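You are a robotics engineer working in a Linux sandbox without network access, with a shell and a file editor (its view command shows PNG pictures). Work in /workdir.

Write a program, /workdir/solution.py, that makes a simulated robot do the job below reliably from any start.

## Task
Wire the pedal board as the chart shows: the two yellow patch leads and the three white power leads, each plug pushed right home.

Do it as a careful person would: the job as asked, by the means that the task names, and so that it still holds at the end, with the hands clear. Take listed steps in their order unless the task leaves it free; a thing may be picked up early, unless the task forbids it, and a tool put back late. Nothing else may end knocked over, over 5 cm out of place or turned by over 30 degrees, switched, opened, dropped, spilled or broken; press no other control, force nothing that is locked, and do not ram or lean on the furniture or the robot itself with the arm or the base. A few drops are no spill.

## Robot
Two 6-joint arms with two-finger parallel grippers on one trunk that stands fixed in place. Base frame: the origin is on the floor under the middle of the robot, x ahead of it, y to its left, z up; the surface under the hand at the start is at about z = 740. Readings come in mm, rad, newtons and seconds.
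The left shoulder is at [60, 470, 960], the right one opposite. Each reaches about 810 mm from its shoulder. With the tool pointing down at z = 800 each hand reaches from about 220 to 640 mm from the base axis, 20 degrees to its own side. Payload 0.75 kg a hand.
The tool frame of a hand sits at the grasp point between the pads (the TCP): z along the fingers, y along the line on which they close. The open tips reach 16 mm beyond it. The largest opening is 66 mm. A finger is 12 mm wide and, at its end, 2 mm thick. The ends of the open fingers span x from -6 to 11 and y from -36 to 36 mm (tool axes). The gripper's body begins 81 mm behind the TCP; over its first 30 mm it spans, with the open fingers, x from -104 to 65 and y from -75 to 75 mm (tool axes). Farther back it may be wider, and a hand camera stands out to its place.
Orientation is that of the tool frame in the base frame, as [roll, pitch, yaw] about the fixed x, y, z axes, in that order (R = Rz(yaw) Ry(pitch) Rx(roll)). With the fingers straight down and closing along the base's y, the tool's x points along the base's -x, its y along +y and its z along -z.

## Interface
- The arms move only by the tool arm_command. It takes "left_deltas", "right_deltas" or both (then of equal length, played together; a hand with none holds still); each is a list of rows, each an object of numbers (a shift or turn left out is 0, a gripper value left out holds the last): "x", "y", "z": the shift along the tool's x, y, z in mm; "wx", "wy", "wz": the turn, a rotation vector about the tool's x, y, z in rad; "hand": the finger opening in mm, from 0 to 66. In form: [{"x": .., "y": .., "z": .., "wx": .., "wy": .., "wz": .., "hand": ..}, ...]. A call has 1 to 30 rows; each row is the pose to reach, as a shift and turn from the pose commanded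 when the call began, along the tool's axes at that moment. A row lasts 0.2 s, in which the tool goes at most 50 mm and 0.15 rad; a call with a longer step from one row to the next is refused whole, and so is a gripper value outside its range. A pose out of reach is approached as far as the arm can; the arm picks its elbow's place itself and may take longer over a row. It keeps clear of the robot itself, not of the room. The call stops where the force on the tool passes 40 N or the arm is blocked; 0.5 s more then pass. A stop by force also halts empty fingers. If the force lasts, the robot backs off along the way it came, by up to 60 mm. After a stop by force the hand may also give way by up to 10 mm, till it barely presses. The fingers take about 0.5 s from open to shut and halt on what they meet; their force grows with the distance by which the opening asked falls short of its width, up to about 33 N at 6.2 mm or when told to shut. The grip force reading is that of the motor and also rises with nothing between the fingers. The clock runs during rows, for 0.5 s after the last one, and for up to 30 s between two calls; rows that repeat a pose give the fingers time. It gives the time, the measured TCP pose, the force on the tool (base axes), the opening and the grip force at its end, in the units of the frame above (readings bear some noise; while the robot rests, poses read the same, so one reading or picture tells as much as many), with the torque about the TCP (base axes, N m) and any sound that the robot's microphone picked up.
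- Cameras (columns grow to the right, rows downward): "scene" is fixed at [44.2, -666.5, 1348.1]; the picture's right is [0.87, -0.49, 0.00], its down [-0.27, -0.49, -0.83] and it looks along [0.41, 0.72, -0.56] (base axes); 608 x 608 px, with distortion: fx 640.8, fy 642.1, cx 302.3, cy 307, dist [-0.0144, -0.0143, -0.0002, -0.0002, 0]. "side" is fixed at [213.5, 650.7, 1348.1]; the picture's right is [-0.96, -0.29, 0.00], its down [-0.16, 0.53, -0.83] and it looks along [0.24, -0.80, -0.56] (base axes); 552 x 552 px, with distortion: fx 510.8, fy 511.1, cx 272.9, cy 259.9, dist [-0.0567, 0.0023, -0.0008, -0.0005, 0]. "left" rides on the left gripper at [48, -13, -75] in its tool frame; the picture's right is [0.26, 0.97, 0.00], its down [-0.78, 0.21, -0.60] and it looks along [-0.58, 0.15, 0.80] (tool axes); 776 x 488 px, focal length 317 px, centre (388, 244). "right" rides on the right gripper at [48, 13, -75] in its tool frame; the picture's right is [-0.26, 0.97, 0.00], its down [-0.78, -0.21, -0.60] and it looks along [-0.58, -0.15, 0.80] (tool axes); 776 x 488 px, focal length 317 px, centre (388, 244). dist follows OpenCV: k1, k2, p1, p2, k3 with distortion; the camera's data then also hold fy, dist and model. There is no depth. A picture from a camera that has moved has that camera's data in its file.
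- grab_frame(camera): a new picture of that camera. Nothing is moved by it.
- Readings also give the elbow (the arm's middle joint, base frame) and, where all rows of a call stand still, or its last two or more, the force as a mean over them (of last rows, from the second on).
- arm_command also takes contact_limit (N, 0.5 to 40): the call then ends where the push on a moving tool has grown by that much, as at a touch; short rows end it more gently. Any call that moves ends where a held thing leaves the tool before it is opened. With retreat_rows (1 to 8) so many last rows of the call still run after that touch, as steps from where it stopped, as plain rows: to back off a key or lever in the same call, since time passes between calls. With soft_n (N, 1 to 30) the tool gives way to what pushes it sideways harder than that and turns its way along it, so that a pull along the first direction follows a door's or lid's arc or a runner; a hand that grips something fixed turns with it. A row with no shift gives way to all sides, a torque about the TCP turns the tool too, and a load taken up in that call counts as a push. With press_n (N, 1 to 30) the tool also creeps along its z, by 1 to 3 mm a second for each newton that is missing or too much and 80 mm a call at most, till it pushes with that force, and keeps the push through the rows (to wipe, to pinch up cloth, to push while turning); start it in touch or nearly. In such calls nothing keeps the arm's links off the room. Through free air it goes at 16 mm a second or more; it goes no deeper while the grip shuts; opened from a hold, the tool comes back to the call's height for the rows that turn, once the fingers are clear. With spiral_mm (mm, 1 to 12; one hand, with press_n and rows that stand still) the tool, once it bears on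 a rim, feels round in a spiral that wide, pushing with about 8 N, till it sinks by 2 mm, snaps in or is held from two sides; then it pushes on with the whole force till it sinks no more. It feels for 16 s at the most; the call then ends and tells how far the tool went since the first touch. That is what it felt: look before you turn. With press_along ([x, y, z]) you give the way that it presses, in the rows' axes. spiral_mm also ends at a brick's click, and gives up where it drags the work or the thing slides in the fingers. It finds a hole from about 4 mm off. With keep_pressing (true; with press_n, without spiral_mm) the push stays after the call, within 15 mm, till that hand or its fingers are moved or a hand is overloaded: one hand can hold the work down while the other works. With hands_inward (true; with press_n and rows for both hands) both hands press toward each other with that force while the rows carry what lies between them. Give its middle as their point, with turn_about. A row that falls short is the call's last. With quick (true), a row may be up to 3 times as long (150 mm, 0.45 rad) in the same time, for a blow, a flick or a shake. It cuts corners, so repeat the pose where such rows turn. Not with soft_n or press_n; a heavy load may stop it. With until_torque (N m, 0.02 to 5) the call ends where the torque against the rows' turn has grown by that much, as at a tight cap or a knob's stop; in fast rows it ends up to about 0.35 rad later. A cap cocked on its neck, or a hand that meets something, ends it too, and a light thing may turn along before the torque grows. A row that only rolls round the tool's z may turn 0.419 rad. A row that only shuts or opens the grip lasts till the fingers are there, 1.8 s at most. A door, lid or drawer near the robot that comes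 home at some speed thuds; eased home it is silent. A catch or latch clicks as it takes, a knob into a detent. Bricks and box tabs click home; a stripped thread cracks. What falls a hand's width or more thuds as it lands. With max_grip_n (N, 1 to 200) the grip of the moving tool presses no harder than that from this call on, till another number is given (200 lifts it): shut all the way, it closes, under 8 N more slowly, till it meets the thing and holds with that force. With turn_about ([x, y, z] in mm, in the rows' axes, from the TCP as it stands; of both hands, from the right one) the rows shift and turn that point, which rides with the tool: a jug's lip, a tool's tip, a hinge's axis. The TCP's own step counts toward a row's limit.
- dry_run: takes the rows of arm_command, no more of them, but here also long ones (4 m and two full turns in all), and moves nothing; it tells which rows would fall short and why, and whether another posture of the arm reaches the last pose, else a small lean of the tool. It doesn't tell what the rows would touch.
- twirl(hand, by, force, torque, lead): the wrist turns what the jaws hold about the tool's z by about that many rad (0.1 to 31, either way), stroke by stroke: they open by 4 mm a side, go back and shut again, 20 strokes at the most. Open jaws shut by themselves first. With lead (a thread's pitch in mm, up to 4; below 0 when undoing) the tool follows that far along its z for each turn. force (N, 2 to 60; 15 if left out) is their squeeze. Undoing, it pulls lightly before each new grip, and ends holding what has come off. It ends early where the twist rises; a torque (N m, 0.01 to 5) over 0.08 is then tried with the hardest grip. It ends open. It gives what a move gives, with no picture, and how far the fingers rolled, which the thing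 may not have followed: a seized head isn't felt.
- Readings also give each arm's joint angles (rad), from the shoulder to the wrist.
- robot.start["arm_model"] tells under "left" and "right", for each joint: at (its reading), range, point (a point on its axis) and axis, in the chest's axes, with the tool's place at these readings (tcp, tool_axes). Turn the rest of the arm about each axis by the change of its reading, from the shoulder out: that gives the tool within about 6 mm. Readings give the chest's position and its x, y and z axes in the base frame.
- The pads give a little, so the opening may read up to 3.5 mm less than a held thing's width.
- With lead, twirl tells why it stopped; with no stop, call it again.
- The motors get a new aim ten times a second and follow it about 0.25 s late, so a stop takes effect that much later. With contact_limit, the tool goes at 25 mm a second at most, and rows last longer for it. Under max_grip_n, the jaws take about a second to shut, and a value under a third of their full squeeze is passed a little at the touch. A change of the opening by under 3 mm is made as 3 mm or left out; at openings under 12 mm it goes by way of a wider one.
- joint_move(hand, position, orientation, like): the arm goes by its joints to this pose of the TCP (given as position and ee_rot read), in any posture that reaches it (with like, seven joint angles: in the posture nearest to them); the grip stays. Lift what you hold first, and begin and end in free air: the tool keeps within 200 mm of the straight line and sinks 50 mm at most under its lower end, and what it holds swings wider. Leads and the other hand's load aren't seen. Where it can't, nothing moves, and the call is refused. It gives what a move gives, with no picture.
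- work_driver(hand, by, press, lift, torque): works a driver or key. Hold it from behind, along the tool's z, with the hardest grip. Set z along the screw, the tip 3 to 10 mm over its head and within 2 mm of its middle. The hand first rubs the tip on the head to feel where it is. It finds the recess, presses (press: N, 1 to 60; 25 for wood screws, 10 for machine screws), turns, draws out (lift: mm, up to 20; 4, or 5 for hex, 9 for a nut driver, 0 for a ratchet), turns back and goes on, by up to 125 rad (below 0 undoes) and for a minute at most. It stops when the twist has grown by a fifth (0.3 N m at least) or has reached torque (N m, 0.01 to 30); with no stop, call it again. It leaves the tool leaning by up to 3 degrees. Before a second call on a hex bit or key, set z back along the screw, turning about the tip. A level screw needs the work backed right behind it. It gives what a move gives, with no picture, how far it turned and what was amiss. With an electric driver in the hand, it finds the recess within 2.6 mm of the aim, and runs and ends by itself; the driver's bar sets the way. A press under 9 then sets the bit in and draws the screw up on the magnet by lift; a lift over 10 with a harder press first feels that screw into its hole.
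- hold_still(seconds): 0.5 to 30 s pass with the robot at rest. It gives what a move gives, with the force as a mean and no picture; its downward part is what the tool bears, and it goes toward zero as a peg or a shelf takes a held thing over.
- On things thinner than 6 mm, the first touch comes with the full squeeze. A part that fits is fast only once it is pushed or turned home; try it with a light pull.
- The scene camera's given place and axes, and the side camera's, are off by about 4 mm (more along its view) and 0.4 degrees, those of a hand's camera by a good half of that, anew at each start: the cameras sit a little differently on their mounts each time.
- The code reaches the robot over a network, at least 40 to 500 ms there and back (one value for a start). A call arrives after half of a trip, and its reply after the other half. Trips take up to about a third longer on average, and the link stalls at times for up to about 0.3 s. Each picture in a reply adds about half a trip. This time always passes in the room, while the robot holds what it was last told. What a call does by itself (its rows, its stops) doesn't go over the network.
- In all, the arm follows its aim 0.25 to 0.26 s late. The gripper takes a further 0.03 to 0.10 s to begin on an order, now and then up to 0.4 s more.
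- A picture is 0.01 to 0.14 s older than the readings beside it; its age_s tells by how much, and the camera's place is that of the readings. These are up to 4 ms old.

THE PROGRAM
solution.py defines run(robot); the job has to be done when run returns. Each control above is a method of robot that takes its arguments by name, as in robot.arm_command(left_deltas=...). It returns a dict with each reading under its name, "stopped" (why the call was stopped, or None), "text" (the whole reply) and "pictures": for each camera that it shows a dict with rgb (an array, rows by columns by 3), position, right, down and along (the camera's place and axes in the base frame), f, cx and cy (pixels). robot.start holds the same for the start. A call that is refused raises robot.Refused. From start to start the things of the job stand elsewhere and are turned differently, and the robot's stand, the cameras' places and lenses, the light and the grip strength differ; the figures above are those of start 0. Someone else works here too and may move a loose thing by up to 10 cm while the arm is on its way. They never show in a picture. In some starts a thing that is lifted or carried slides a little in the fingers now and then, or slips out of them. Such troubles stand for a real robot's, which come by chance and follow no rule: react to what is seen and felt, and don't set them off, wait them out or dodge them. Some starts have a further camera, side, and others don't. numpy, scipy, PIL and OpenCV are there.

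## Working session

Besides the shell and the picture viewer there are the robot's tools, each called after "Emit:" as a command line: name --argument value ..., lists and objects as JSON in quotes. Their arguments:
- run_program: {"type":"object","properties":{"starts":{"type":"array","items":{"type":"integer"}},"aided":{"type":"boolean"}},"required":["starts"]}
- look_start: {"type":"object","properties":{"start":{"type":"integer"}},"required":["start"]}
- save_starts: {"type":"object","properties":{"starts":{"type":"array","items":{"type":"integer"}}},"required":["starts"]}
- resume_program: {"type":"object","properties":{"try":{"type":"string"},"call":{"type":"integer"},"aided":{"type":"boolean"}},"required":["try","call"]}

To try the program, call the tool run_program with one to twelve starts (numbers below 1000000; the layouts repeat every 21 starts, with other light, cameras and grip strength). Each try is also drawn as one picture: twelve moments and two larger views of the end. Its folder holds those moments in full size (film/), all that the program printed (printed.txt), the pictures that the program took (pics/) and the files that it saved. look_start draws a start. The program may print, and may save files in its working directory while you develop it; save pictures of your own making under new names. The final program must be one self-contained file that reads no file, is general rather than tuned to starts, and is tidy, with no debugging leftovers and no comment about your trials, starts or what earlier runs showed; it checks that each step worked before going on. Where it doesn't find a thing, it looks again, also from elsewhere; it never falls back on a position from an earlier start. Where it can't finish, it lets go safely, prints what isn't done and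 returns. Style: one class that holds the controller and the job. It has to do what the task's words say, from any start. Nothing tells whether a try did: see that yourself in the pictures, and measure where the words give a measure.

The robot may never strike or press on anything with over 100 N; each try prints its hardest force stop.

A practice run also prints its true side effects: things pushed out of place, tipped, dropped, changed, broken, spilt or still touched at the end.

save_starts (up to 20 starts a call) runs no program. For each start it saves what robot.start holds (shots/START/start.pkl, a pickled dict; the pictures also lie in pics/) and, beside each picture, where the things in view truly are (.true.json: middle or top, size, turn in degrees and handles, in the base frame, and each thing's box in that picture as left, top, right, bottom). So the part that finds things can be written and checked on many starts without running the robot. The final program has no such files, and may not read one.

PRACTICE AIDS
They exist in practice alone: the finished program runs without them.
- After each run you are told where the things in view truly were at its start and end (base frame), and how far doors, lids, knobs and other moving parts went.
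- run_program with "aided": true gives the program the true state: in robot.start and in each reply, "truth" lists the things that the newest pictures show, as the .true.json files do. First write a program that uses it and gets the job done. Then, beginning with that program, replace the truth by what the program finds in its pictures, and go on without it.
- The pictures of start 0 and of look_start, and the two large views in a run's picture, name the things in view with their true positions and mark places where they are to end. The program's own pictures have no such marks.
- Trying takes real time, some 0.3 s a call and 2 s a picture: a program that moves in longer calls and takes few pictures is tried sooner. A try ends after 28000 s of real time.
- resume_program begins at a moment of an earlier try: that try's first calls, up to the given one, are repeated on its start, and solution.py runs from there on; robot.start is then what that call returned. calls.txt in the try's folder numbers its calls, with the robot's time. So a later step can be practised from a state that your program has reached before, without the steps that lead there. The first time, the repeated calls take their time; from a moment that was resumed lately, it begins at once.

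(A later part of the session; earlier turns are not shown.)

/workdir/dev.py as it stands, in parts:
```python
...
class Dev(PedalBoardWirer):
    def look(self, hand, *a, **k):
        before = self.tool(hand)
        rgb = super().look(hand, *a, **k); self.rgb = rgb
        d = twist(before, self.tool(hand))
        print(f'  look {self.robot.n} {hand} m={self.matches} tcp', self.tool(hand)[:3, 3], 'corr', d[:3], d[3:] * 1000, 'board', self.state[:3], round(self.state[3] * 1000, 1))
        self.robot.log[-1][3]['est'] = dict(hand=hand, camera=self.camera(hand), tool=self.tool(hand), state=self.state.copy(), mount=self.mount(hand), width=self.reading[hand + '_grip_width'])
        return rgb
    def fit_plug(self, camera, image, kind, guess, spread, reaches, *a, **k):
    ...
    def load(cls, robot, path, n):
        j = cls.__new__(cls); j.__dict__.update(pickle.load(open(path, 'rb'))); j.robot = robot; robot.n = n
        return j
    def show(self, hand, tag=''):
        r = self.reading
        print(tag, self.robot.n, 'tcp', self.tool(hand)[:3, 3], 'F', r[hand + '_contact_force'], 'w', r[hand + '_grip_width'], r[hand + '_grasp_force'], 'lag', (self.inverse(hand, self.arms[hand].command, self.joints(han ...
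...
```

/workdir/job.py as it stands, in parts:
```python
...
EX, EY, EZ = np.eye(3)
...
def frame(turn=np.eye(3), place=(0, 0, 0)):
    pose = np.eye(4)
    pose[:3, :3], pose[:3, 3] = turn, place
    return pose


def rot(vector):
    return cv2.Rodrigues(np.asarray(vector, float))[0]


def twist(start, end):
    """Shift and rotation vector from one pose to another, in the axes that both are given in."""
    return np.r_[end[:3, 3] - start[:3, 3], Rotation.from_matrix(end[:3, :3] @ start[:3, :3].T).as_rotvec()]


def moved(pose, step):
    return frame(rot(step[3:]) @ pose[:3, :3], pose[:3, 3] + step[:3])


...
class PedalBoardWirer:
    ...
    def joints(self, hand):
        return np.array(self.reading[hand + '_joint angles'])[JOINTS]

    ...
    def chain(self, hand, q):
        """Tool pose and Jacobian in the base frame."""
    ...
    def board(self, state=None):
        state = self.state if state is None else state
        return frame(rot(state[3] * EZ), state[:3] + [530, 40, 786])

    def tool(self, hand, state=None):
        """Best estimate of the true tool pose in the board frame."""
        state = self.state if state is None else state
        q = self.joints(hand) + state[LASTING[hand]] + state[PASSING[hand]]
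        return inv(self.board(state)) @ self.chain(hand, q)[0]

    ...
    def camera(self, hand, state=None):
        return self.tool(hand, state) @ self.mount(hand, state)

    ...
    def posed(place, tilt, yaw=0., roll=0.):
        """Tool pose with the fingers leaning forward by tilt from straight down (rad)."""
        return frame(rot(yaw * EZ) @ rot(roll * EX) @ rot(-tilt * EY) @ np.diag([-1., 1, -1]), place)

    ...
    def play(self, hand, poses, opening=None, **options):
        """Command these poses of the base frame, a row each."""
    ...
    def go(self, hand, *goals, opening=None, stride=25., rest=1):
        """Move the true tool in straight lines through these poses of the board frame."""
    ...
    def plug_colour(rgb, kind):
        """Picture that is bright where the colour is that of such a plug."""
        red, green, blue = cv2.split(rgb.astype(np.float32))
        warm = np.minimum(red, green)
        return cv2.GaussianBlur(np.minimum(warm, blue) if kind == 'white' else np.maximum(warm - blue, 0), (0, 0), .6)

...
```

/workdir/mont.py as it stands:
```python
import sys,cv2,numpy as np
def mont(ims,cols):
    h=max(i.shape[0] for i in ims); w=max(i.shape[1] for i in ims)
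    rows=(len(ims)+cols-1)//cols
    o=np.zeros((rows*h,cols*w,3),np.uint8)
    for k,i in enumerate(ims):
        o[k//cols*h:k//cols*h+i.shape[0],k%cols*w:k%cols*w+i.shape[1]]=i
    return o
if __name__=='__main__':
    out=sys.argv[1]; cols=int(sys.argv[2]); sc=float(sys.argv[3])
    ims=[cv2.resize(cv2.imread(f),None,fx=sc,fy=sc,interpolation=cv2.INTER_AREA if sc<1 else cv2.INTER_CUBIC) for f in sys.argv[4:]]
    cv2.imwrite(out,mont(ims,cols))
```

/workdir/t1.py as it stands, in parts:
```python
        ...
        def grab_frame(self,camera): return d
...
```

View /workdir/tmp/a.png

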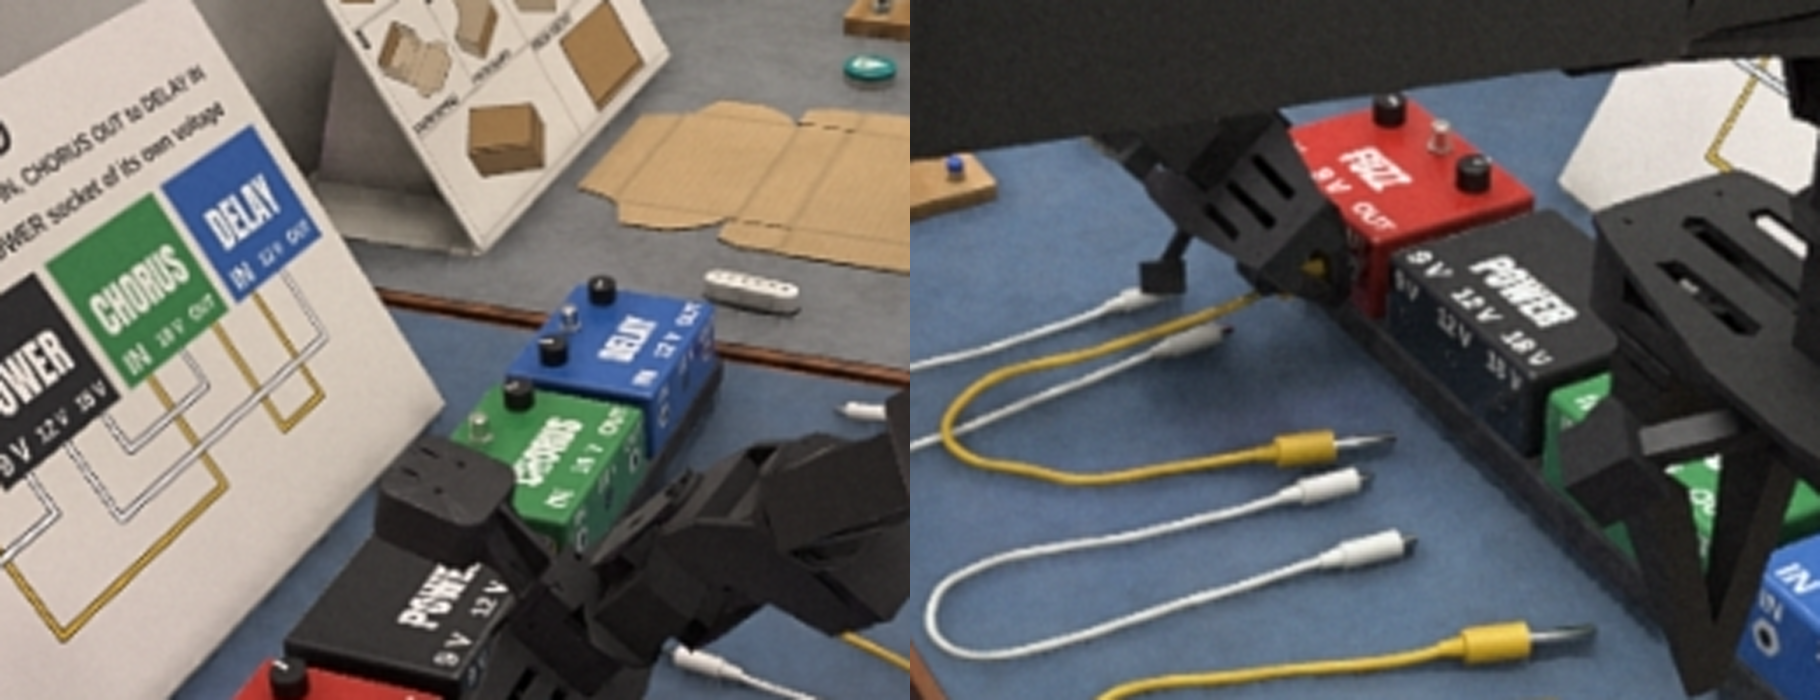

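```bash
cd /workdir && python - <<'E'
import cv2
from mont import mont
a=[cv2.imread(f'/workdir/runs/006_start0/pics/{n}_left.png')[::-1,::-1] for n in('007','012','026','041')]
cv2.imwrite('/workdir/tmp/a.png',mont(a,2))
E
cat > e2.py <<'E'
def experiment(robot):
    j = Dev.load(robot, '/workdir/runs/006_start0/ck_pre.pkl', 35); h = 'left'; arm = j.arms[h]
    def inhand(pose): return inv(j.tool(h)) @ frame(rot(pose[3] * EZ) @ rot(-pose[4] * EY), pose[:3])
    def measure(G):
        rgb = j.look(h); W = j.tool(h) @ G
        guess = np.r_[W[:3, 3], np.arctan2(W[1, 0], W[0, 0]), np.arcsin(W[2, 0])]
        pose, sh = j.fit_plug(j.camera(h), j.plug_colour(rgb, 'yellow'), 'yellow', guess, [2, 2, 2, .05, .1], (8, 4, 2))
        G = inhand(pose); print('   inhand', G[:3, 3], G[:3, 0] * 100); return G
    G = measure(inhand(np.array([-35.7, 155.2, -2, 0, 0])))
    for x in (-32, -26, -19):
        j.go(h, frame(place=[x, 155, 0]) @ inv(G), stride=5); j.show(h, f'x {x}')
    K = np.array([100, 265, 227, 100, 150, 30.])
    for F in (4, 7, 10, 13, 16, 19, 22, 25, 0):
        q = j.joints(h); T, J = j.chain(h, q); J[:3] /= 1000
        arm_ = j.board()[:3, :3] @ (j.tool(h)[:3, :3] @ G[:3, 3]) / 1000
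        f = j.board()[:3, 0] * F
        tau = J.T @ np.r_[f, np.cross(arm_, f)]
        lag = tau / K + [0, -.0075, 0, 0, 0, 0]
        goal = j.chain(h, q + lag)[0]; d = twist(arm.command, goal)
        j.play(h, [moved(arm.command, d * min(1, k / 3)) for k in range(1, 6)])
        j.show(h, f'F {F}'); r = j.reading
        print('   tau', J.T @ np.r_[r[h + '_contact_force'], r[h + '_moment']] * 10, 'want', -tau * 10, 'M', r[h + '_moment'])
        measure(G)
        print([(t['name'], t['centre'], t.get('yaw'), t.get('tilt')) for t in robot.log[-1][3]['truth'] if 'plug' in t['name'] and t['centre'][2] > 760])
E
cat job.py dev.py e2.py > solution.py
```

```text
(no output)
```

View /workdir/tmp/a.png

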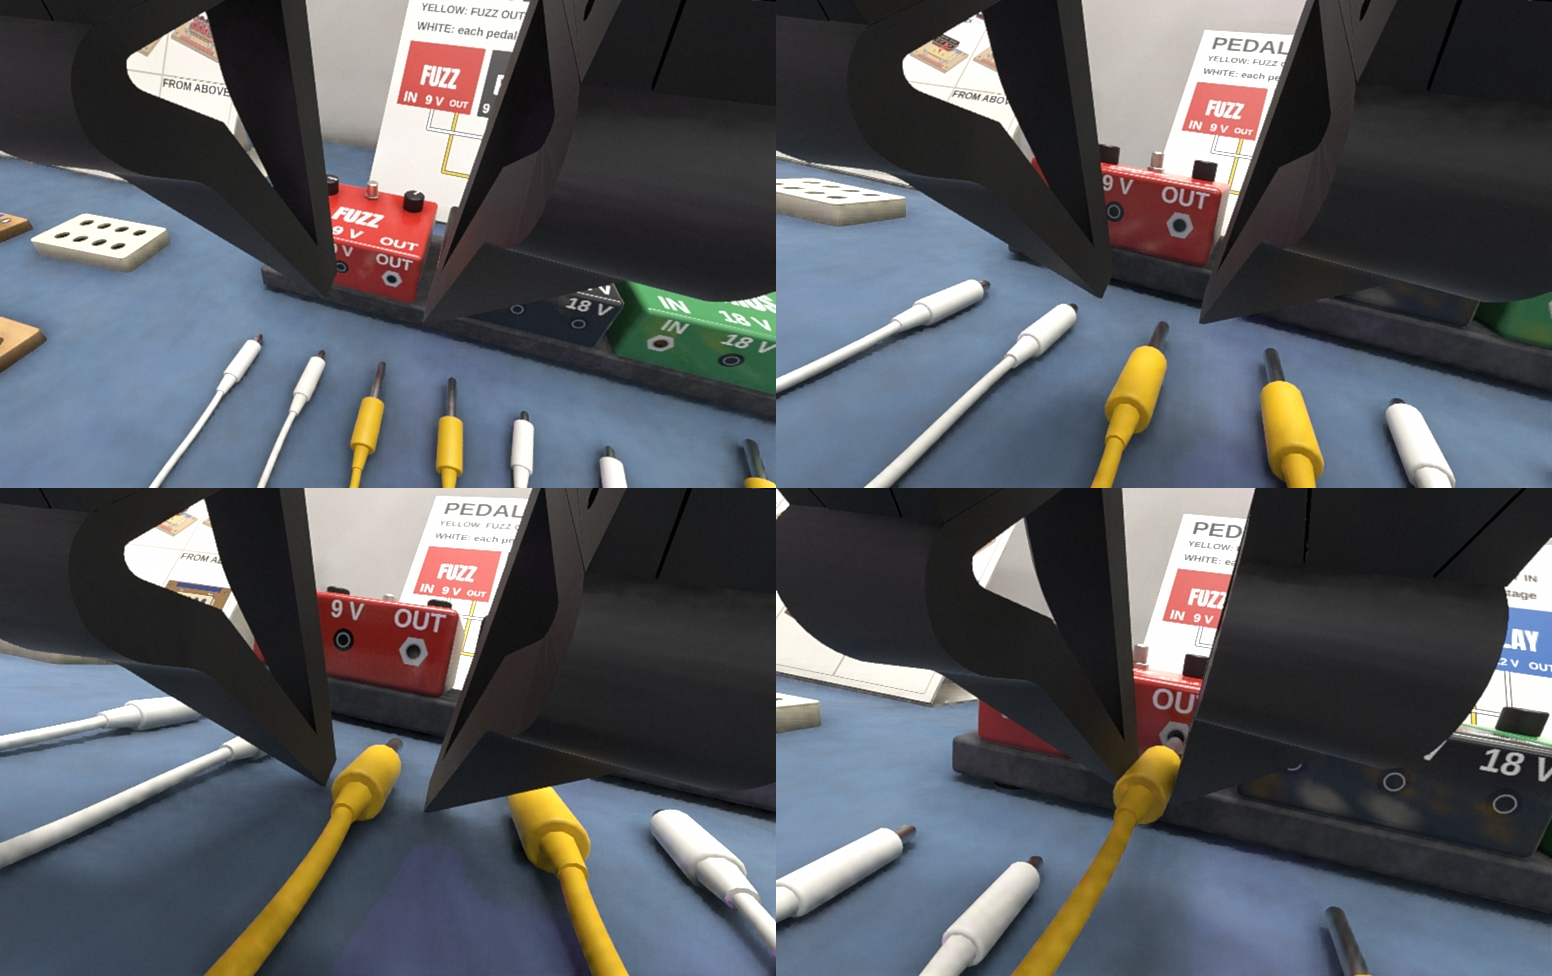

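Emit:
resume_program --try "006_start0" --call 35 --aided true

```text
start 0: the program ran to its end; ended at 62 s after 22 calls; force stops 0; side effects: pb lead1 a is still touched; picture: runs/007_start0/film.png
truly, at the start (base frame, mm): yellow patch lead middle [341.0, 82.0, 743.0]; yellow patch plug middle [450.0, 112.0, 747.0], turned 93.0 degrees; yellow patch plug middle [453.0, 64.0, 747.0], turned 93.0 degrees; yellow patch lead middle [357.0, -93.0, 743.0]; yellow patch plug middle [469.0, -107.0, 747.0], turned 70.0 degrees; yellow patch plug middle [453.0, -152.0, 747.0], turned 70.0 degrees; white power lead middle [346.0, 178.0, 742.0]; white power plug middle [456.0, 205.0, 745.0], turned 92.0 degrees; white power plug middle [457.0, 157.0, 745.0], turned 92.0 degrees; white power lead middle [342.0, 14.0, 742.0]; white power plug middle [455.0, 22.0, 745.0], turned 82.0 degrees; white power plug middle [448.0, -25.0, 745.0], turned 82.0 degrees; white power lead middle [311.0, -277.0, 742.0]; white power plug middle [418.0, -241.0, 745.0], turned 96.0 degrees; white power plug middle [423.0, -289.0, 745.0], turned 96.0 degrees; red-tipped pole piece middle [380.0, 355.0, 754.0], turned -90.0 degrees
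truly, at the end (base frame, mm): yellow patch lead middle [381.0, 116.0, 759.0]; yellow patch plug middle [505.0, 122.0, 787.0], turned 89.0 degrees; yellow patch plug middle [465.0, 50.0, 747.0], turned 75.0 degrees; yellow patch lead middle [357.0, -93.0, 743.0]; yellow patch plug middle [469.0, -107.0, 747.0], turned 70.0 degrees; yellow patch plug middle [453.0, -152.0, 747.0], turned 70.0 degrees; white power lead middle [346.0, 178.0, 742.0]; white power plug middle [456.0, 205.0, 745.0], turned 92.0 degrees; white power plug middle [457.0, 157.0, 745.0], turned 92.0 degrees; white power lead middle [342.0, 14.0, 742.0]; white power plug middle [455.0, 22.0, 745.0], turned 82.0 degrees; white power plug middle [448.0, -25.0, 745.0], turned 82.0 degrees; white power lead middle [311.0, -277.0, 742.0]; white power plug middle [418.0, -241.0, 745.0], turned 96.0 degrees; white power plug middle [423.0, -289.0, 745.0], turned 96.0 degrees; pedal board middle [581.0, -33.0, 782.0], turned -90.0 degrees
truly, parts that move: brown flat box left front ear turns from 90 (shut) to 0 (open) degrees: -0 at the start, -0 to -0 on the way, -0 at the end
17.  156.    0.2] [ 0.3 -3. ] 0.95
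   inhand [-4.7  0.3 19. ] [-72.7   2.6  68.6]
[('yellow patch plug', [505.0, 123.0, 787.0], 88.0, 89)]
F 16 48 tcp [-32.1 156.6  11.8] F [-10.4, 0.4, -4.9] w 12.3 33.1 lag [-54.8 -14.3 -16.7 -11.9   3.8  -7.2]
   tau [36.  39.1 41.3 11.6 -2.9 -0.9] want [56.8 17.9 38.1 13.9 -4.2  0.1] M [0.02, 0.11, -0.1]
  look 49 left m=3 tcp [-32.5 155.9  11.9] corr [-0.4 -0.7  0.1] [-0.  -0.1 -2. ] board [  2.3 -68.8   3.3] 6.1
   fit yellow [-16.4 155.9   0.3] [ 0.4 -3.1] 0.91
   inhand [-4.7  0.3 19.2] [-72.5   2.6  68.8]
[('yellow patch plug', [505.0, 123.0, 787.0], 89.0, 88)]
F 19 50 tcp [-32.6 155.5  12.1] F [-16.0, 2.3, -4.6] w 12.3 33.5 lag [-67.5 -15.5 -16.9 -26.5   2.3   3.8]
   tau [47.6 46.3 59.1 17.5 -1.4 -0.4] want [67.5 21.2 45.2 16.4 -5.   0.1] M [-0.06, 0.29, -0.11]
  look 51 left m=4 tcp [-32.4 155.7  12.2] corr [0.1 0.2 0.1] [ 0.3 -1.2  0.1] board [  4.8 -66.9   3.7] 10.3
   fit yellow [-16.5 155.7   0.6] [ 0.6 -3.9] 0.93
   inhand [-4.6  0.3 19.2] [-71.7   2.5  69.6]
[('yellow patch plug', [505.0, 123.0, 787.0], 89.0, 88)]
F 22 52 tcp [-32.4 155.7  12.4] F [-17.2, 2.8, -4.5] w 12.3 32.9 lag [-78.6 -16.7 -20.9 -25.3   1.7  -2.3]
   tau [48.9 48.7 64.  18.1  1.6 -0.8] want [78.6 24.4 52.1 19.1 -5.7  0.1] M [0.11, 0.26, -0.02]
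  look 53 left m=4 tcp [-32.4 155.6  12.4] corr [ 0.1 -0.1  0. ] [-0.2 -0.5 -0.2] board [  4.4 -67.4   3.8] 9.4
   fit yellow [-16.6 155.7   0.8] [ 1.  -4.2] 0.91
   inhand [-4.5  0.3 19.1] [-71.5   2.5  69.9]
[('yellow patch plug', [505.0, 123.0, 787.0], 89.0, 87)]
F 25 54 tcp [-32.  155.7  12.9] F [-19.0, 3.1, -7.0] w 12.3 32.9 lag [-87.2 -18.  -19.  -46.    0.   18.7]
   tau [55.4 63.3 75.5 20.9 -0.2 -1. ] want [89.2 27.8 59.2 21.9 -6.1  0.1] M [-0.03, 0.23, -0.17]
  look 55 left m=4 tcp [-32.1 155.5  12.7] corr [-0.1 -0.2 -0.2] [ 0.3 -0.3 -0.8] board [  4.1 -67.8   4. ] 8.7
   fit yellow [-16.4 155.5   0.9] [ 1.  -4.6] 0.89
   inhand [-4.6  0.2 19.2] [-71.5   2.1  69.9]
[('yellow patch plug', [505.0, 123.0, 787.0], 89.0, 87)]
F 0 56 tcp [-32.  155.3  12.1] F [-0.4, 0.8, -2.2] w 12.3 32.8 lag [ 0.  -9.5  2.1 -2.1 -0.   0.1]
   tau [-1.8 13.4  9.9  1.4  1.5 -0.4] want [-0. -0. -0. -0. -0. -0.] M [0.03, -0.04, -0.02]
  look 57 left m=4 tcp [-31.9 155.4  12.4] corr [0.2 0.1 0.4] [-0.5 -0.9  0.6] board [  5.5 -66.7   4.3] 10.8
   fit yellow [-15.9 155.5   0.6] [ 1.1 -3.7] 0.91
   inhand [-4.7  0.3 19.3] [-72.7   2.   68.7]
[('yellow patch plug', [505.0, 123.0, 787.0], 89.0, 87)]
real 44 calls 57
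```

```bash
cd /workdir && grep -A1 -E "^(F|x) " runs/007_start0/printed.txt | grep -v -e look -e '--'; grep "^\[(" runs/007_start0/printed.txt; cat > e3.py <<'E'
def experiment(robot):
    j = Dev.load(robot, '/workdir/runs/006_start0/ck_pre.pkl', 35); h = 'left'; arm = j.arms[h]
    def inhand(pose): return inv(j.tool(h)) @ frame(rot(pose[3] * EZ) @ rot(-pose[4] * EY), pose[:3])
    def measure(G):
        rgb = j.look(h); W = j.tool(h) @ G
        guess = np.r_[W[:3, 3], np.arctan2(W[1, 0], W[0, 0]), np.arcsin(W[2, 0])]
        pose, sh = j.fit_plug(j.camera(h), j.plug_colour(rgb, 'yellow'), 'yellow', guess, [2, 2, 2, .05, .1], (8, 4, 2))
        G = inhand(pose); print('   inhand', G[:3, 3], G[:3, 0] * 100); return G
    G = measure(inhand(np.array([-35.7, 155.2, -2, 0, 0])))
    for x in (-32, -26, -19):
        j.go(h, frame(place=[x, 155, 0]) @ inv(G), stride=5); j.show(h, f'x {x}')
    K = np.array([63, 400, 330, 100, 150, 30.]); extra = np.zeros(3)
    for F in (4, 10, 15, 20, 23, 26, 29, 32, 34, 15, 0):
        q = j.joints(h); T, J = j.chain(h, q); J[:3] /= 1000
        arm_ = j.board()[:3, :3] @ (j.tool(h)[:3, :3] @ G[:3, 3]) / 1000
        f = j.board()[:3, 0] * F
        tau = J.T @ np.r_[f + extra * (F > 0), np.cross(arm_, f)]
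        lag = tau / K + [0, -.006, 0, 0, 0, 0]
        goal = j.chain(h, q + lag)[0]; d = twist(arm.command, goal)
        j.play(h, [moved(arm.command, d * min(1, k / 3)) for k in range(1, 6)])
        j.show(h, f'F {F}'); r = j.reading
        extra += .5 * (f + r[h + '_contact_force'])
        print('   tau', J.T @ np.r_[r[h + '_contact_force'], r[h + '_moment']] * 10, 'want', -tau * 10, 'M', r[h + '_moment'], [l for l in r['text'].split('\n') if not l.startswith(('left', 'right_', 'chest', 't:'))])
        if F in (26, 34, 0):
            measure(G)
            print([(t['name'], t['centre'], t.get('yaw'), t.get('tilt')) for t in robot.log[-1][3]['truth'] if 'plug' in t['name'] and t['centre'][2] > 760])
E
cat job.py dev.py e3.py > solution.py
```

```text
x -32 37 tcp [-48.5 155.8  10.9] F [-2.4, 3.6, 1.7] w 12.3 33.5 lag [-2.1  7.8 -4.4 -8.8  4.3  6.5]
x -26 38 tcp [-42.7 155.6  11.9] F [-2.9, 2.6, 2.3] w 12.3 33.1 lag [-4.2  9.  -7.7 -3.9  2.2 -1.3]
x -19 39 tcp [-35.9 155.7  10.4] F [-2.5, 3.4, 0.7] w 12.3 33.0 lag [-4.   7.2 -8.1  1.2 -5.7 -2.6]
F 4 40 tcp [-35.1 156.1  10.7] F [-2.2, -1.3, -1.8] w 12.3 32.7 lag [-12.1  -9.2  -2.2  -7.5   0.8   2. ]
   tau [12.7 11.6  8.2  3.5 -2.8  0.1] want [14.1  4.5  9.5  3.5 -1.2  0. ] M [0.06, 0.1, 0.06]
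F 7 42 tcp [-34.6 156.5  10.5] F [-3.9, -0.1, -2.4] w 12.3 33.1 lag [-22.6 -10.5  -5.3 -14.1   1.4  15.9]
   tau [14.9 17.5 16.5  5.3 -2.8 -0.1] want [24.6  7.9 16.7  6.  -2.   0. ] M [-0.06, 0.13, -0.07]
F 10 44 tcp [-33.5 156.1  11. ] F [-4.6, -1.8, -3.1] w 12.3 32.9 lag [-32.1 -11.7  -9.5  -8.7   7.8  -0.1]
   tau [23.2 21.2 17.   6.4 -4.3 -0.1] want [35.1 11.2 23.9  8.7 -2.8  0. ] M [0.1, 0.14, 0.07]
F 13 46 tcp [-33.  155.7  11.5] F [-9.0, 0.0, -5.2] w 12.3 32.9 lag [-43.7 -13.   -7.7 -31.2   2.4  14.9]
   tau [31.3 39.4 38.4 12.2 -3.2  0.3] want [45.7 14.6 31.1 11.2 -3.7  0. ] M [0.01, 0.21, 0.04]
F 16 48 tcp [-32.1 156.6  11.8] F [-10.4, 0.4, -4.9] w 12.3 33.1 lag [-54.8 -14.3 -16.7 -11.9   3.8  -7.2]
   tau [36.  39.1 41.3 11.6 -2.9 -0.9] want [56.8 17.9 38.1 13.9 -4.2  0.1] M [0.02, 0.11, -0.1]
F 19 50 tcp [-32.6 155.5  12.1] F [-16.0, 2.3, -4.6] w 12.3 33.5 lag [-67.5 -15.5 -16.9 -26.5   2.3   3.8]
   tau [47.6 46.3 59.1 17.5 -1.4 -0.4] want [67.5 21.2 45.2 16.4 -5.   0.1] M [-0.06, 0.29, -0.11]
F 22 52 tcp [-32.4 155.7  12.4] F [-17.2, 2.8, -4.5] w 12.3 32.9 lag [-78.6 -16.7 -20.9 -25.3   1.7  -2.3]
   tau [48.9 48.7 64.  18.1  1.6 -0.8] want [78.6 24.4 52.1 19.1 -5.7  0.1] M [0.11, 0.26, -0.02]
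F 25 54 tcp [-32.  155.7  12.9] F [-19.0, 3.1, -7.0] w 12.3 32.9 lag [-87.2 -18.  -19.  -46.    0.   18.7]
   tau [55.4 63.3 75.5 20.9 -0.2 -1. ] want [89.2 27.8 59.2 21.9 -6.1  0.1] M [-0.03, 0.23, -0.17]
F 0 56 tcp [-32.  155.3  12.1] F [-0.4, 0.8, -2.2] w 12.3 32.8 lag [ 0.  -9.5  2.1 -2.1 -0.   0.1]
   tau [-1.8 13.4  9.9  1.4  1.5 -0.4] want [-0. -0. -0. -0. -0. -0.] M [0.03, -0.04, -0.02]
[('yellow patch plug', [502.0, 123.0, 786.0], 88.0, 91)]
[('yellow patch plug', [503.0, 123.0, 786.0], 88.0, 90)]
[('yellow patch plug', [504.0, 123.0, 786.0], 88.0, 90)]
[('yellow patch plug', [505.0, 123.0, 787.0], 88.0, 89)]
[('yellow patch plug', [505.0, 123.0, 787.0], 89.0, 88)]
[('yellow patch plug', [505.0, 123.0, 787.0], 89.0, 88)]
[('yellow patch plug', [505.0, 123.0, 787.0], 89.0, 87)]
[('yellow patch plug', [505.0, 123.0, 787.0], 89.0, 87)]
[('yellow patch plug', [505.0, 123.0, 787.0], 89.0, 87)]
```

Emit:
resume_program --try "006_start0" --call 35 --aided true

```text
start 0: the program ran to its end; ended at 54 s after 13 calls; force stops 0; side effects: pb lead1 a is still touched; picture: runs/008_start0/film.png
truly, at the start (base frame, mm): yellow patch lead middle [341.0, 82.0, 743.0]; yellow patch plug middle [450.0, 112.0, 747.0], turned 93.0 degrees; yellow patch plug middle [453.0, 64.0, 747.0], turned 93.0 degrees; yellow patch lead middle [357.0, -93.0, 743.0]; yellow patch plug middle [469.0, -107.0, 747.0], turned 70.0 degrees; yellow patch plug middle [453.0, -152.0, 747.0], turned 70.0 degrees; white power lead middle [346.0, 178.0, 742.0]; white power plug middle [456.0, 205.0, 745.0], turned 92.0 degrees; white power plug middle [457.0, 157.0, 745.0], turned 92.0 degrees; white power lead middle [342.0, 14.0, 742.0]; white power plug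 middle [455.0, 22.0, 745.0], turned 82.0 degrees; white power plug middle [448.0, -25.0, 745.0], turned 82.0 degrees; white power lead middle [311.0, -277.0, 742.0]; white power plug middle [418.0, -241.0, 745.0], turned 96.0 degrees; white power plug middle [423.0, -289.0, 745.0], turned 96.0 degrees; red-tipped pole piece middle [380.0, 355.0, 754.0], turned -90.0 degrees
truly, at the end (base frame, mm): yellow patch lead middle [404.0, 131.0, 757.0]; yellow patch plug middle [527.0, 136.0, 787.0], turned 88.0 degrees; yellow patch plug middle [475.0, 38.0, 747.0], turned 56.0 degrees; yellow patch lead middle [357.0, -93.0, 743.0]; yellow patch plug middle [469.0, -107.0, 747.0], turned 70.0 degrees; yellow patch plug middle [453.0, -152.0, 747.0], turned 70.0 degrees; white power lead middle [346.0, 178.0, 742.0]; white power plug middle [456.0, 205.0, 745.0], turned 92.0 degrees; white power plug middle [457.0, 157.0, 746.0], turned 92.0 degrees; white power lead middle [342.0, 14.0, 742.0]; white power plug middle [455.0, 22.0, 745.0], turned 82.0 degrees; white power plug middle [448.0, -25.0, 745.0], turned 82.0 degrees; white power lead middle [311.0, -277.0, 742.0]; white power plug middle [418.0, -241.0, 745.0], turned 96.0 degrees; white power plug middle [423.0, -289.0, 745.0], turned 96.0 degrees; pedal board middle [592.0, -22.0, 782.0], turned -93.0 degrees
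 the arm was blocked; the commanded pose is now the measured one']
  look 46 left m=2 tcp [-23.1 158.5  11.8] corr [0. 0. 0.] [0. 0. 0.] board [ -2.4 -73.2   2.5] -3.0
   fit yellow [ -7.6 157.9  -0.4] [-0.6 -2.7] 0.89
   inhand [-4.2  0.1 19.2] [-73.9   1.2  67.3]
[('yellow patch plug', [514.0, 124.0, 786.0], 88.0, 89)]
  STOP 47 stopped in row 5 (left hand): the arm was blocked; the commanded pose is now the measured one
F 29 47 tcp [ -9.5 170.3  12.6] F [8.2, -1.4, -1.4] w 12.5 33.2 lag [ 1.7 -0.1 -0.4  0.4  1.2 -0. ]
   tau [-21.2  -4.6 -20.6  -7.   -2.6  -0.7] want [154.   33.6 126.9  38.6   3.6   0.1] M [-0.08, -0.18, -0.14] ['stops so far: 2', 'stopped in row 5 (left hand): the arm was blocked; the commanded pose is now the measured one']
Traceback (most recent call last):
  File "solution.py", line 530, in run
    try: experiment(p)
         ~~~~~~~~~~^^^
  File "solution.py", line 552, in experiment
    j.play(h, [moved(arm.command, d * min(1, k / 3)) for k in range(1, 6)])
    ~~~~~~^^^^^^^^^^^^^^^^^^^^^^^^^^^^^^^^^^^^^^^^^^^^^^^^^^^^^^^^^^^^^^^^^
  File "solution.py", line 155, in play
    self.reading = self.robot.arm_command(**{hand + '_deltas': rows}, **options)
                   ~~~~~~~~~~~~~~~~~~~~~~^^^^^^^^^^^^^^^^^^^^^^^^^^^^^^^^^^^^^^^
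  File "solution.py", line 493, in call
    out = getattr(self.r, name)(**kw); self.n += 1
Refused: row 1 steps farther than a row can; nothing moved
Traceback (most recent call last):
  File "solution.py", line 530, in run
    try: experiment(p)
         ~~~~~~~~~~^^^
  File "solution.py", line 552, in experiment
    j.play(h, [moved(arm.command, d * min(1, k / 3)) for k in range(1, 6)])
    ~~~~~~^^^^^^^^^^^^^^^^^^^^^^^^^^^^^^^^^^^^^^^^^^^^^^^^^^^^^^^^^^^^^^^^^
  File "solution.py", line 155, in play
    self.reading = self.robot.arm_command(**{hand + '_deltas': rows}, **options)
                   ~~~~~~~~~~~~~~~~~~~~~~^^^^^^^^^^^^^^^^^^^^^^^^^^^^^^^^^^^^^^^
  File "solution.py", line 493, in call
    out = getattr(self.r, name)(**kw); self.n += 1
Refused: row 1 steps farther than a row can; nothing moved

real 31 calls 47
```

```bash
cd /workdir && cat runs/008_start0/printed.txt
```

```text
  look 36 left m=4 tcp [-52.  155.1   9.2] corr [-0.  0.  0.] [-0.1  0.1  0. ] board [ -2.4 -73.2   2.5] -3.0
   fit yellow [-35.5 155.2  -2. ] [-0.   0.2] 0.91
   inhand [-5.1  0.4 19.3] [-75.5   2.5  65.5]
x -32 37 tcp [-48.4 155.6  11.2] F [-2.3, 3.2, 1.4] w 12.3 33.0 lag [ -4.5   4.7  -7.5  11.2  -3.4 -15. ]
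x -26 38 tcp [-43.5 154.   11. ] F [-3.8, 3.1, 1.6] w 12.3 33.2 lag [ -5.5   6.6  -1.1 -16.   -6.4  12.5]
x -19 39 tcp [-36.7 156.3   8.8] F [-3.9, 3.4, 0.6] w 12.3 33.2 lag [ -3.4   5.7  -8.4 -14.8  -1.2   1. ]
F 4 40 tcp [-35.6 156.2   9.5] F [-2.5, -0.7, -2.0] w 12.3 32.9 lag [-20.3  -7.1   0.1  -7.4   1.8   3. ]
   tau [12.  13.  10.4  4.3 -3.4  0.4] want [14.1  4.5  9.6  3.4 -1.2  0. ] M [-0.08, 0.14, -0.02] []
F 10 41 tcp [-34.9 156.1   9.5] F [-9.2, -0.4, 0.2] w 12.3 32.9 lag [-54.6  -7.8  -5.1 -16.6   6.5   8.9]
   tau [34.7  8.7 20.2  6.4 -3.  -0.9] want [36.3  7.1 23.6  8.6 -2.2  0. ] M [0.08, 0.0, -0.05] []
F 15 42 tcp [-33.4 156.9   9.2] F [-13.4, -2.8, 1.3] w 12.3 33.0 lag [-80.3  -9.5  -9.3 -24.4   9.1  13.9]
   tau [59.5  4.7 20.6  9.  -8.5 -0.7] want [54.4 14.1 37.5 13.2 -3.2  0.1] M [0.09, 0.05, -0.02] []
F 20 43 tcp [-32.5 156.7   9.5] F [-16.9, -2.1, -3.0] w 12.3 33.3 lag [-105.7  -12.6  -14.3  -28.9    5.    11. ]
   tau [68.7 34.8 46.1 16.2 -8.5 -0.7] want [68.5 26.1 57.7 18.7 -1.7  0.1] M [0.1, 0.32, -0.02] []
F 23 44 tcp [-28.6 157.1  11. ] F [-14.5, -5.3, -4.5] w 12.3 32.7 lag [-117.8  -12.1  -13.3  -30.6    9.1    9.7]
   tau [ 74.7  36.2  36.4  14.8 -14.9  -0.8] want [79.9 24.4 67.  21.6 -0.2  0.1] M [0.05, 0.32, -0.08] []
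  STOP 45 stopped in row 5 (left hand): the arm was blocked; the commanded pose is now the measured one
F 26 45 tcp [-23.1 158.5  11.8] F [5.8, -2.2, -4.2] w 12.3 32.8 lag [ 0.3 -0.7  0.3  1.3 -1.6 -1.1]
   tau [-10.2  12.4  -8.2  -2.8  -4.4   0.1] want [93.5 23.1 84.6 25.9  4.1  0.1] M [-0.11, -0.17, -0.07] ['stops so far: 1', 'stopped in row 5 (left hand): the arm was blocked; the commanded pose is now the measured one']
  look 46 left m=2 tcp [-23.1 158.5  11.8] corr [0. 0. 0.] [0. 0. 0.] board [ -2.4 -73.2   2.5] -3.0
   fit yellow [ -7.6 157.9  -0.4] [-0.6 -2.7] 0.89
   inhand [-4.2  0.1 19.2] [-73.9   1.2  67.3]
[('yellow patch plug', [514.0, 124.0, 786.0], 88.0, 89)]
  STOP 47 stopped in row 5 (left hand): the arm was blocked; the commanded pose is now the measured one
F 29 47 tcp [ -9.5 170.3  12.6] F [8.2, -1.4, -1.4] w 12.5 33.2 lag [ 1.7 -0.1 -0.4  0.4  1.2 -0. ]
   tau [-21.2  -4.6 -20.6  -7.   -2.6  -0.7] want [154.   33.6 126.9  38.6   3.6   0.1] M [-0.08, -0.18, -0.14] ['stops so far: 2', 'stopped in row 5 (left hand): the arm was blocked; the commanded pose is now the measured one']
Traceback (most recent call last):
  File "solution.py", line 530, in run
    try: experiment(p)
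         ~~~~~~~~~~^^^
  File "solution.py", line 552, in experiment
    j.play(h, [moved(arm.command, d * min(1, k / 3)) for k in range(1, 6)])
    ~~~~~~^^^^^^^^^^^^^^^^^^^^^^^^^^^^^^^^^^^^^^^^^^^^^^^^^^^^^^^^^^^^^^^^^
  File "solution.py", line 155, in play
    self.reading = self.robot.arm_command(**{hand + '_deltas': rows}, **options)
                   ~~~~~~~~~~~~~~~~~~~~~~^^^^^^^^^^^^^^^^^^^^^^^^^^^^^^^^^^^^^^^
  File "solution.py", line 493, in call
    out = getattr(self.r, name)(**kw); self.n += 1
Refused: row 1 steps farther than a row can; nothing moved
Traceback (most recent call last):
  File "solution.py", line 530, in run
    try: experiment(p)
         ~~~~~~~~~~^^^
  File "solution.py", line 552, in experiment
    j.play(h, [moved(arm.command, d * min(1, k / 3)) for k in range(1, 6)])
    ~~~~~~^^^^^^^^^^^^^^^^^^^^^^^^^^^^^^^^^^^^^^^^^^^^^^^^^^^^^^^^^^^^^^^^^
  File "solution.py", line 155, in play
    self.reading = self.robot.arm_command(**{hand + '_deltas': rows}, **options)
                   ~~~~~~~~~~~~~~~~~~~~~~^^^^^^^^^^^^^^^^^^^^^^^^^^^^^^^^^^^^^^^
  File "solution.py", line 493, in call
    out = getattr(self.r, name)(**kw); self.n += 1
Refused: row 1 steps farther than a row can; nothing moved

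real 31 calls 47
```

```bash
cd /workdir && cat > e4.py <<'E'
def experiment(robot):
    j = Dev.load(robot, '/workdir/runs/006_start0/ck_pre.pkl', 35); h = 'left'; arm = j.arms[h]
    def inhand(pose): return inv(j.tool(h)) @ frame(rot(pose[3] * EZ) @ rot(-pose[4] * EY), pose[:3])
    def truth():
        robot.grab_frame(camera='side')
        print([(t['name'], t['centre'], t.get('yaw'), t.get('tilt')) for t in robot.log[-1][3]['truth'] if 'board' in t['name'] or 'plug' in t['name'] and t['centre'][2] > 760])
    G = inhand(np.array([-35.7, 155.2, -2, 0, 0]))
    r = 'right'
    j.go(r, j.posed([-130, -170, 170], 0), stride=40); j.look(r, search=True)
    j.go(r, j.posed([-80, -120, 110], .3)); j.look(r, 10)
    j.go(r, j.posed([15, -65, 55], .5), opening=0)
    j.play(r, [j.arms[r].command] * 20, press_n=25, keep_pressing=True, press_along=list(map(float, -j.arms[r].command[2, :3])))
    j.show(r); print(j.reading['text'])
    for x in (-32, -26, -19):
        j.go(h, frame(place=[x, 155, 0]) @ inv(G), stride=5); j.show(h, f'x {x}')
    K = np.array([63, 400, 330, 100, 150, 30.])
    def force(F, extra):
        q = j.joints(h); T, J = j.chain(h, q); J[:3] /= 1000
        arm_ = j.board()[:3, :3] @ (j.tool(h)[:3, :3] @ G[:3, 3]) / 1000
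        f = j.board()[:3, 0] * F
        tau = J.T @ np.r_[f + extra, np.cross(arm_, f)]
        lag = tau / K + [0, -.006, 0, 0, 0, 0]
        goal = j.chain(h, q + lag)[0]; d = twist(arm.command, goal)
        j.play(h, [moved(arm.command, d * min(1, k / 3)) for k in range(1, 6)])
        j.show(h, f'F {F}')
        print('     right', j.reading['right_contact_force'], [l for l in j.reading['text'].split('\n') if not l.startswith(('left', 'right_', 'chest', 't:'))])
    for F in (4, 7, 10, 13, 13, 0): force(F, [0, -.2 * F, 0])
    truth()
    for x in (-19, -21, -23, -26):
        j.go(h, frame(place=[x, 155, 0]) @ inv(G), stride=5); j.show(h, f'x {x}')
    truth()
    for x in (-22, -19):
        j.go(h, frame(place=[x, 155, 0]) @ inv(G), stride=5); j.show(h, f'x {x}')
    for F in (5, 10, 15, 18, 21, 24, 27, 30, 33, 15, 0):
        force(F, [0, -.3 * F, -.2 * F])
        if F in (21, 27, 33): truth()
    truth(); j.look(h)
E
cat job.py dev.py e4.py > solution.py
```

```text
(no output)
```

Emit:
resume_program --try "006_start0" --call 35 --aided true

```text
start 0: the program ran to its end; ended at 93 s after 39 calls; force stops 0; side effects: pedal board is still touched; pb lead1 a is still touched; picture: runs/009_start0/film.png
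truly, at the start (base frame, mm): yellow patch lead middle [341.0, 82.0, 743.0]; yellow patch plug middle [450.0, 112.0, 747.0], turned 93.0 degrees; yellow patch plug middle [453.0, 64.0, 747.0], turned 93.0 degrees; yellow patch lead middle [357.0, -93.0, 743.0]; yellow patch plug middle [469.0, -107.0, 747.0], turned 70.0 degrees; yellow patch plug middle [453.0, -152.0, 747.0], turned 70.0 degrees; white power lead middle [346.0, 178.0, 742.0]; white power plug middle [456.0, 205.0, 745.0], turned 92.0 degrees; white power plug middle [457.0, 157.0, 745.0], turned 92.0 degrees; white power lead middle [342.0, 14.0, 742.0]; white power plug middle [455.0, 22.0, 745.0], turned 82.0 degrees; white power plug middle [448.0, -25.0, 745.0], turned 82.0 degrees; white power lead middle [311.0, -277.0, 742.0]; white power plug middle [418.0, -241.0, 745.0], turned 96.0 degrees; white power plug middle [423.0, -289.0, 745.0], turned 96.0 degrees; red-tipped pole piece middle [380.0, 355.0, 754.0], turned -90.0 degrees
truly, at the end (base frame, mm): yellow patch lead middle [375.0, 109.0, 748.0]; yellow patch plug middle [495.0, 114.0, 782.0], turned 91.0 degrees; yellow patch plug middle [463.0, 55.0, 747.0], turned 79.0 degrees; yellow patch lead middle [357.0, -93.0, 743.0]; yellow patch plug middle [469.0, -107.0, 747.0], turned 70.0 degrees; yellow patch plug middle [453.0, -152.0, 747.0], turned 70.0 degrees; white power lead middle [346.0, 178.0, 742.0]; white power plug middle [456.0, 205.0, 745.0], turned 92.0 degrees; white power plug middle [457.0, 157.0, 746.0], turned 92.0 degrees; white power lead middle [342.0, 14.0, 742.0]; white power plug middle [455.0, 22.0, 745.0], turned 82.0 degrees; white power plug middle [448.0, -25.0, 745.0], turned 82.0 degrees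; white power lead middle [311.0, -277.0, 742.0]; white power plug middle [418.0, -241.0, 745.0], turned 96.0 degrees; white power plug middle [423.0, -289.0, 745.0], turned 96.0 degrees; pedal board middle [582.0, -33.0, 782.0], turned -90.0 degrees
3.  152.8   9.8] F [1.4, -5.0, -3.5] w 12.3 33.1 lag [-11.2 -25.8   8.8 -10.    4.1   5.3]
[('yellow patch plug', [493.0, 119.0, 786.0], 88.0, 99), ('pedal board', [581.0, -33.0, 782.0], -90.0, 0)]
x -22 57 tcp [-42.6 151.9  10.2] F [-8.9, 4.1, 2.4] w 12.3 32.5 lag [-17.9   5.4  -8.3  -8.7  -2.1  -4. ]
x -19 58 tcp [-42.5 150.7   8.6] F [-9.1, 4.2, 1.5] w 12.3 33.2 lag [-22.8   5.2 -14.1 -13.7  -2.9  -1.3]
F 5 59 tcp [-42.6 150.5   8.5] F [-5.1, 2.1, -0.6] w 12.3 33.3 lag [-17.5  -6.5  -0.9 -17.9  -0.9  11.9]
     right [-11.7, -8.3, 27.2] []
F 10 60 tcp [-42.4 149.6   8.9] F [-9.7, 1.6, 0.1] w 12.3 33.0 lag [-37.1  -7.   -5.7 -10.9  -0.    1.9]
     right [-9.6, -7.7, 26.0] []
F 15 61 tcp [-41.9 150.5   8.2] F [-13.8, 3.5, -0.4] w 12.3 32.9 lag [-51.9  -7.5 -11.5 -20.7   2.    6.9]
     right [-8.9, -7.3, 25.3] []
F 18 62 tcp [-41.9 150.    7.6] F [-13.9, 1.0, -1.6] w 12.3 32.9 lag [-64.7  -7.8 -13.9 -21.1   3.2   0.8]
     right [-9.9, -7.2, 26.0] []
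F 21 63 tcp [-41.8 149.6   7.6] F [-16.7, 1.7, -1.3] w 12.3 33.4 lag [-77.   -8.2 -14.3 -25.3  -2.4  -0.2]
     right [-9.7, -7.3, 25.3] []
[('yellow patch plug', [494.0, 116.0, 784.0], 89.0, 105), ('pedal board', [581.0, -33.0, 782.0], -90.0, 0)]
F 24 65 tcp [-41.  149.8   6.3] F [-18.2, 0.7, -0.8] w 12.3 33.0 lag [-85.3 -10.5 -18.6 -20.6   3.8  -8.2]
     right [-8.8, -7.3, 25.7] []
F 27 66 tcp [-40.8 148.9   6.2] F [-21.9, 4.0, -0.6] w 12.3 32.4 lag [-98.3  -8.9 -19.  -30.7   1.2  -4.2]
     right [-9.5, -6.6, 25.4] []
[('yellow patch plug', [495.0, 115.0, 783.0], 90.0, 107), ('pedal board', [581.0, -33.0, 782.0], -90.0, 0)]
F 30 68 tcp [-39.9 149.2   5.7] F [-22.6, 2.6, -2.0] w 12.5 32.9 lag [-106.9   -9.2  -22.4  -34.9    1.4    3.8]
     right [-9.1, -8.0, 24.7] []
F 33 69 tcp [-39.  148.7   5.7] F [-23.2, 1.5, -3.2] w 12.5 32.5 lag [-119.8   -9.6  -26.   -24.7    1.6   -2.6]
     right [-7.8, -4.9, 24.0] []
[('yellow patch plug', [496.0, 115.0, 782.0], 90.0, 109), ('pedal board', [582.0, -33.0, 782.0], -90.0, 0)]
F 15 71 tcp [-38.1 148.1   6.5] F [-13.6, 2.2, -0.1] w 12.5 32.9 lag [-53.9  -7.6  -5.8 -27.1  -3.3   9.8]
     right [-8.8, -6.0, 27.9] []
F 0 72 tcp [-39.3 147.7   6.1] F [0.2, 0.7, -1.0] w 12.5 32.6 lag [-2.  -6.   0.  -7.  -2.   3.9]
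     right [-9.8, -6.0, 25.3] []
[('yellow patch plug', [495.0, 114.0, 782.0], 91.0, 110), ('pedal board', [582.0, -33.0, 782.0], -90.0, 0)]
  look 74 left m=0 tcp [-39.3 147.7   6.1] corr [0. 0. 0.] [0. 0. 0.] board [  0.7 -71.8   3.1] 2.9
real 108 calls 74
```

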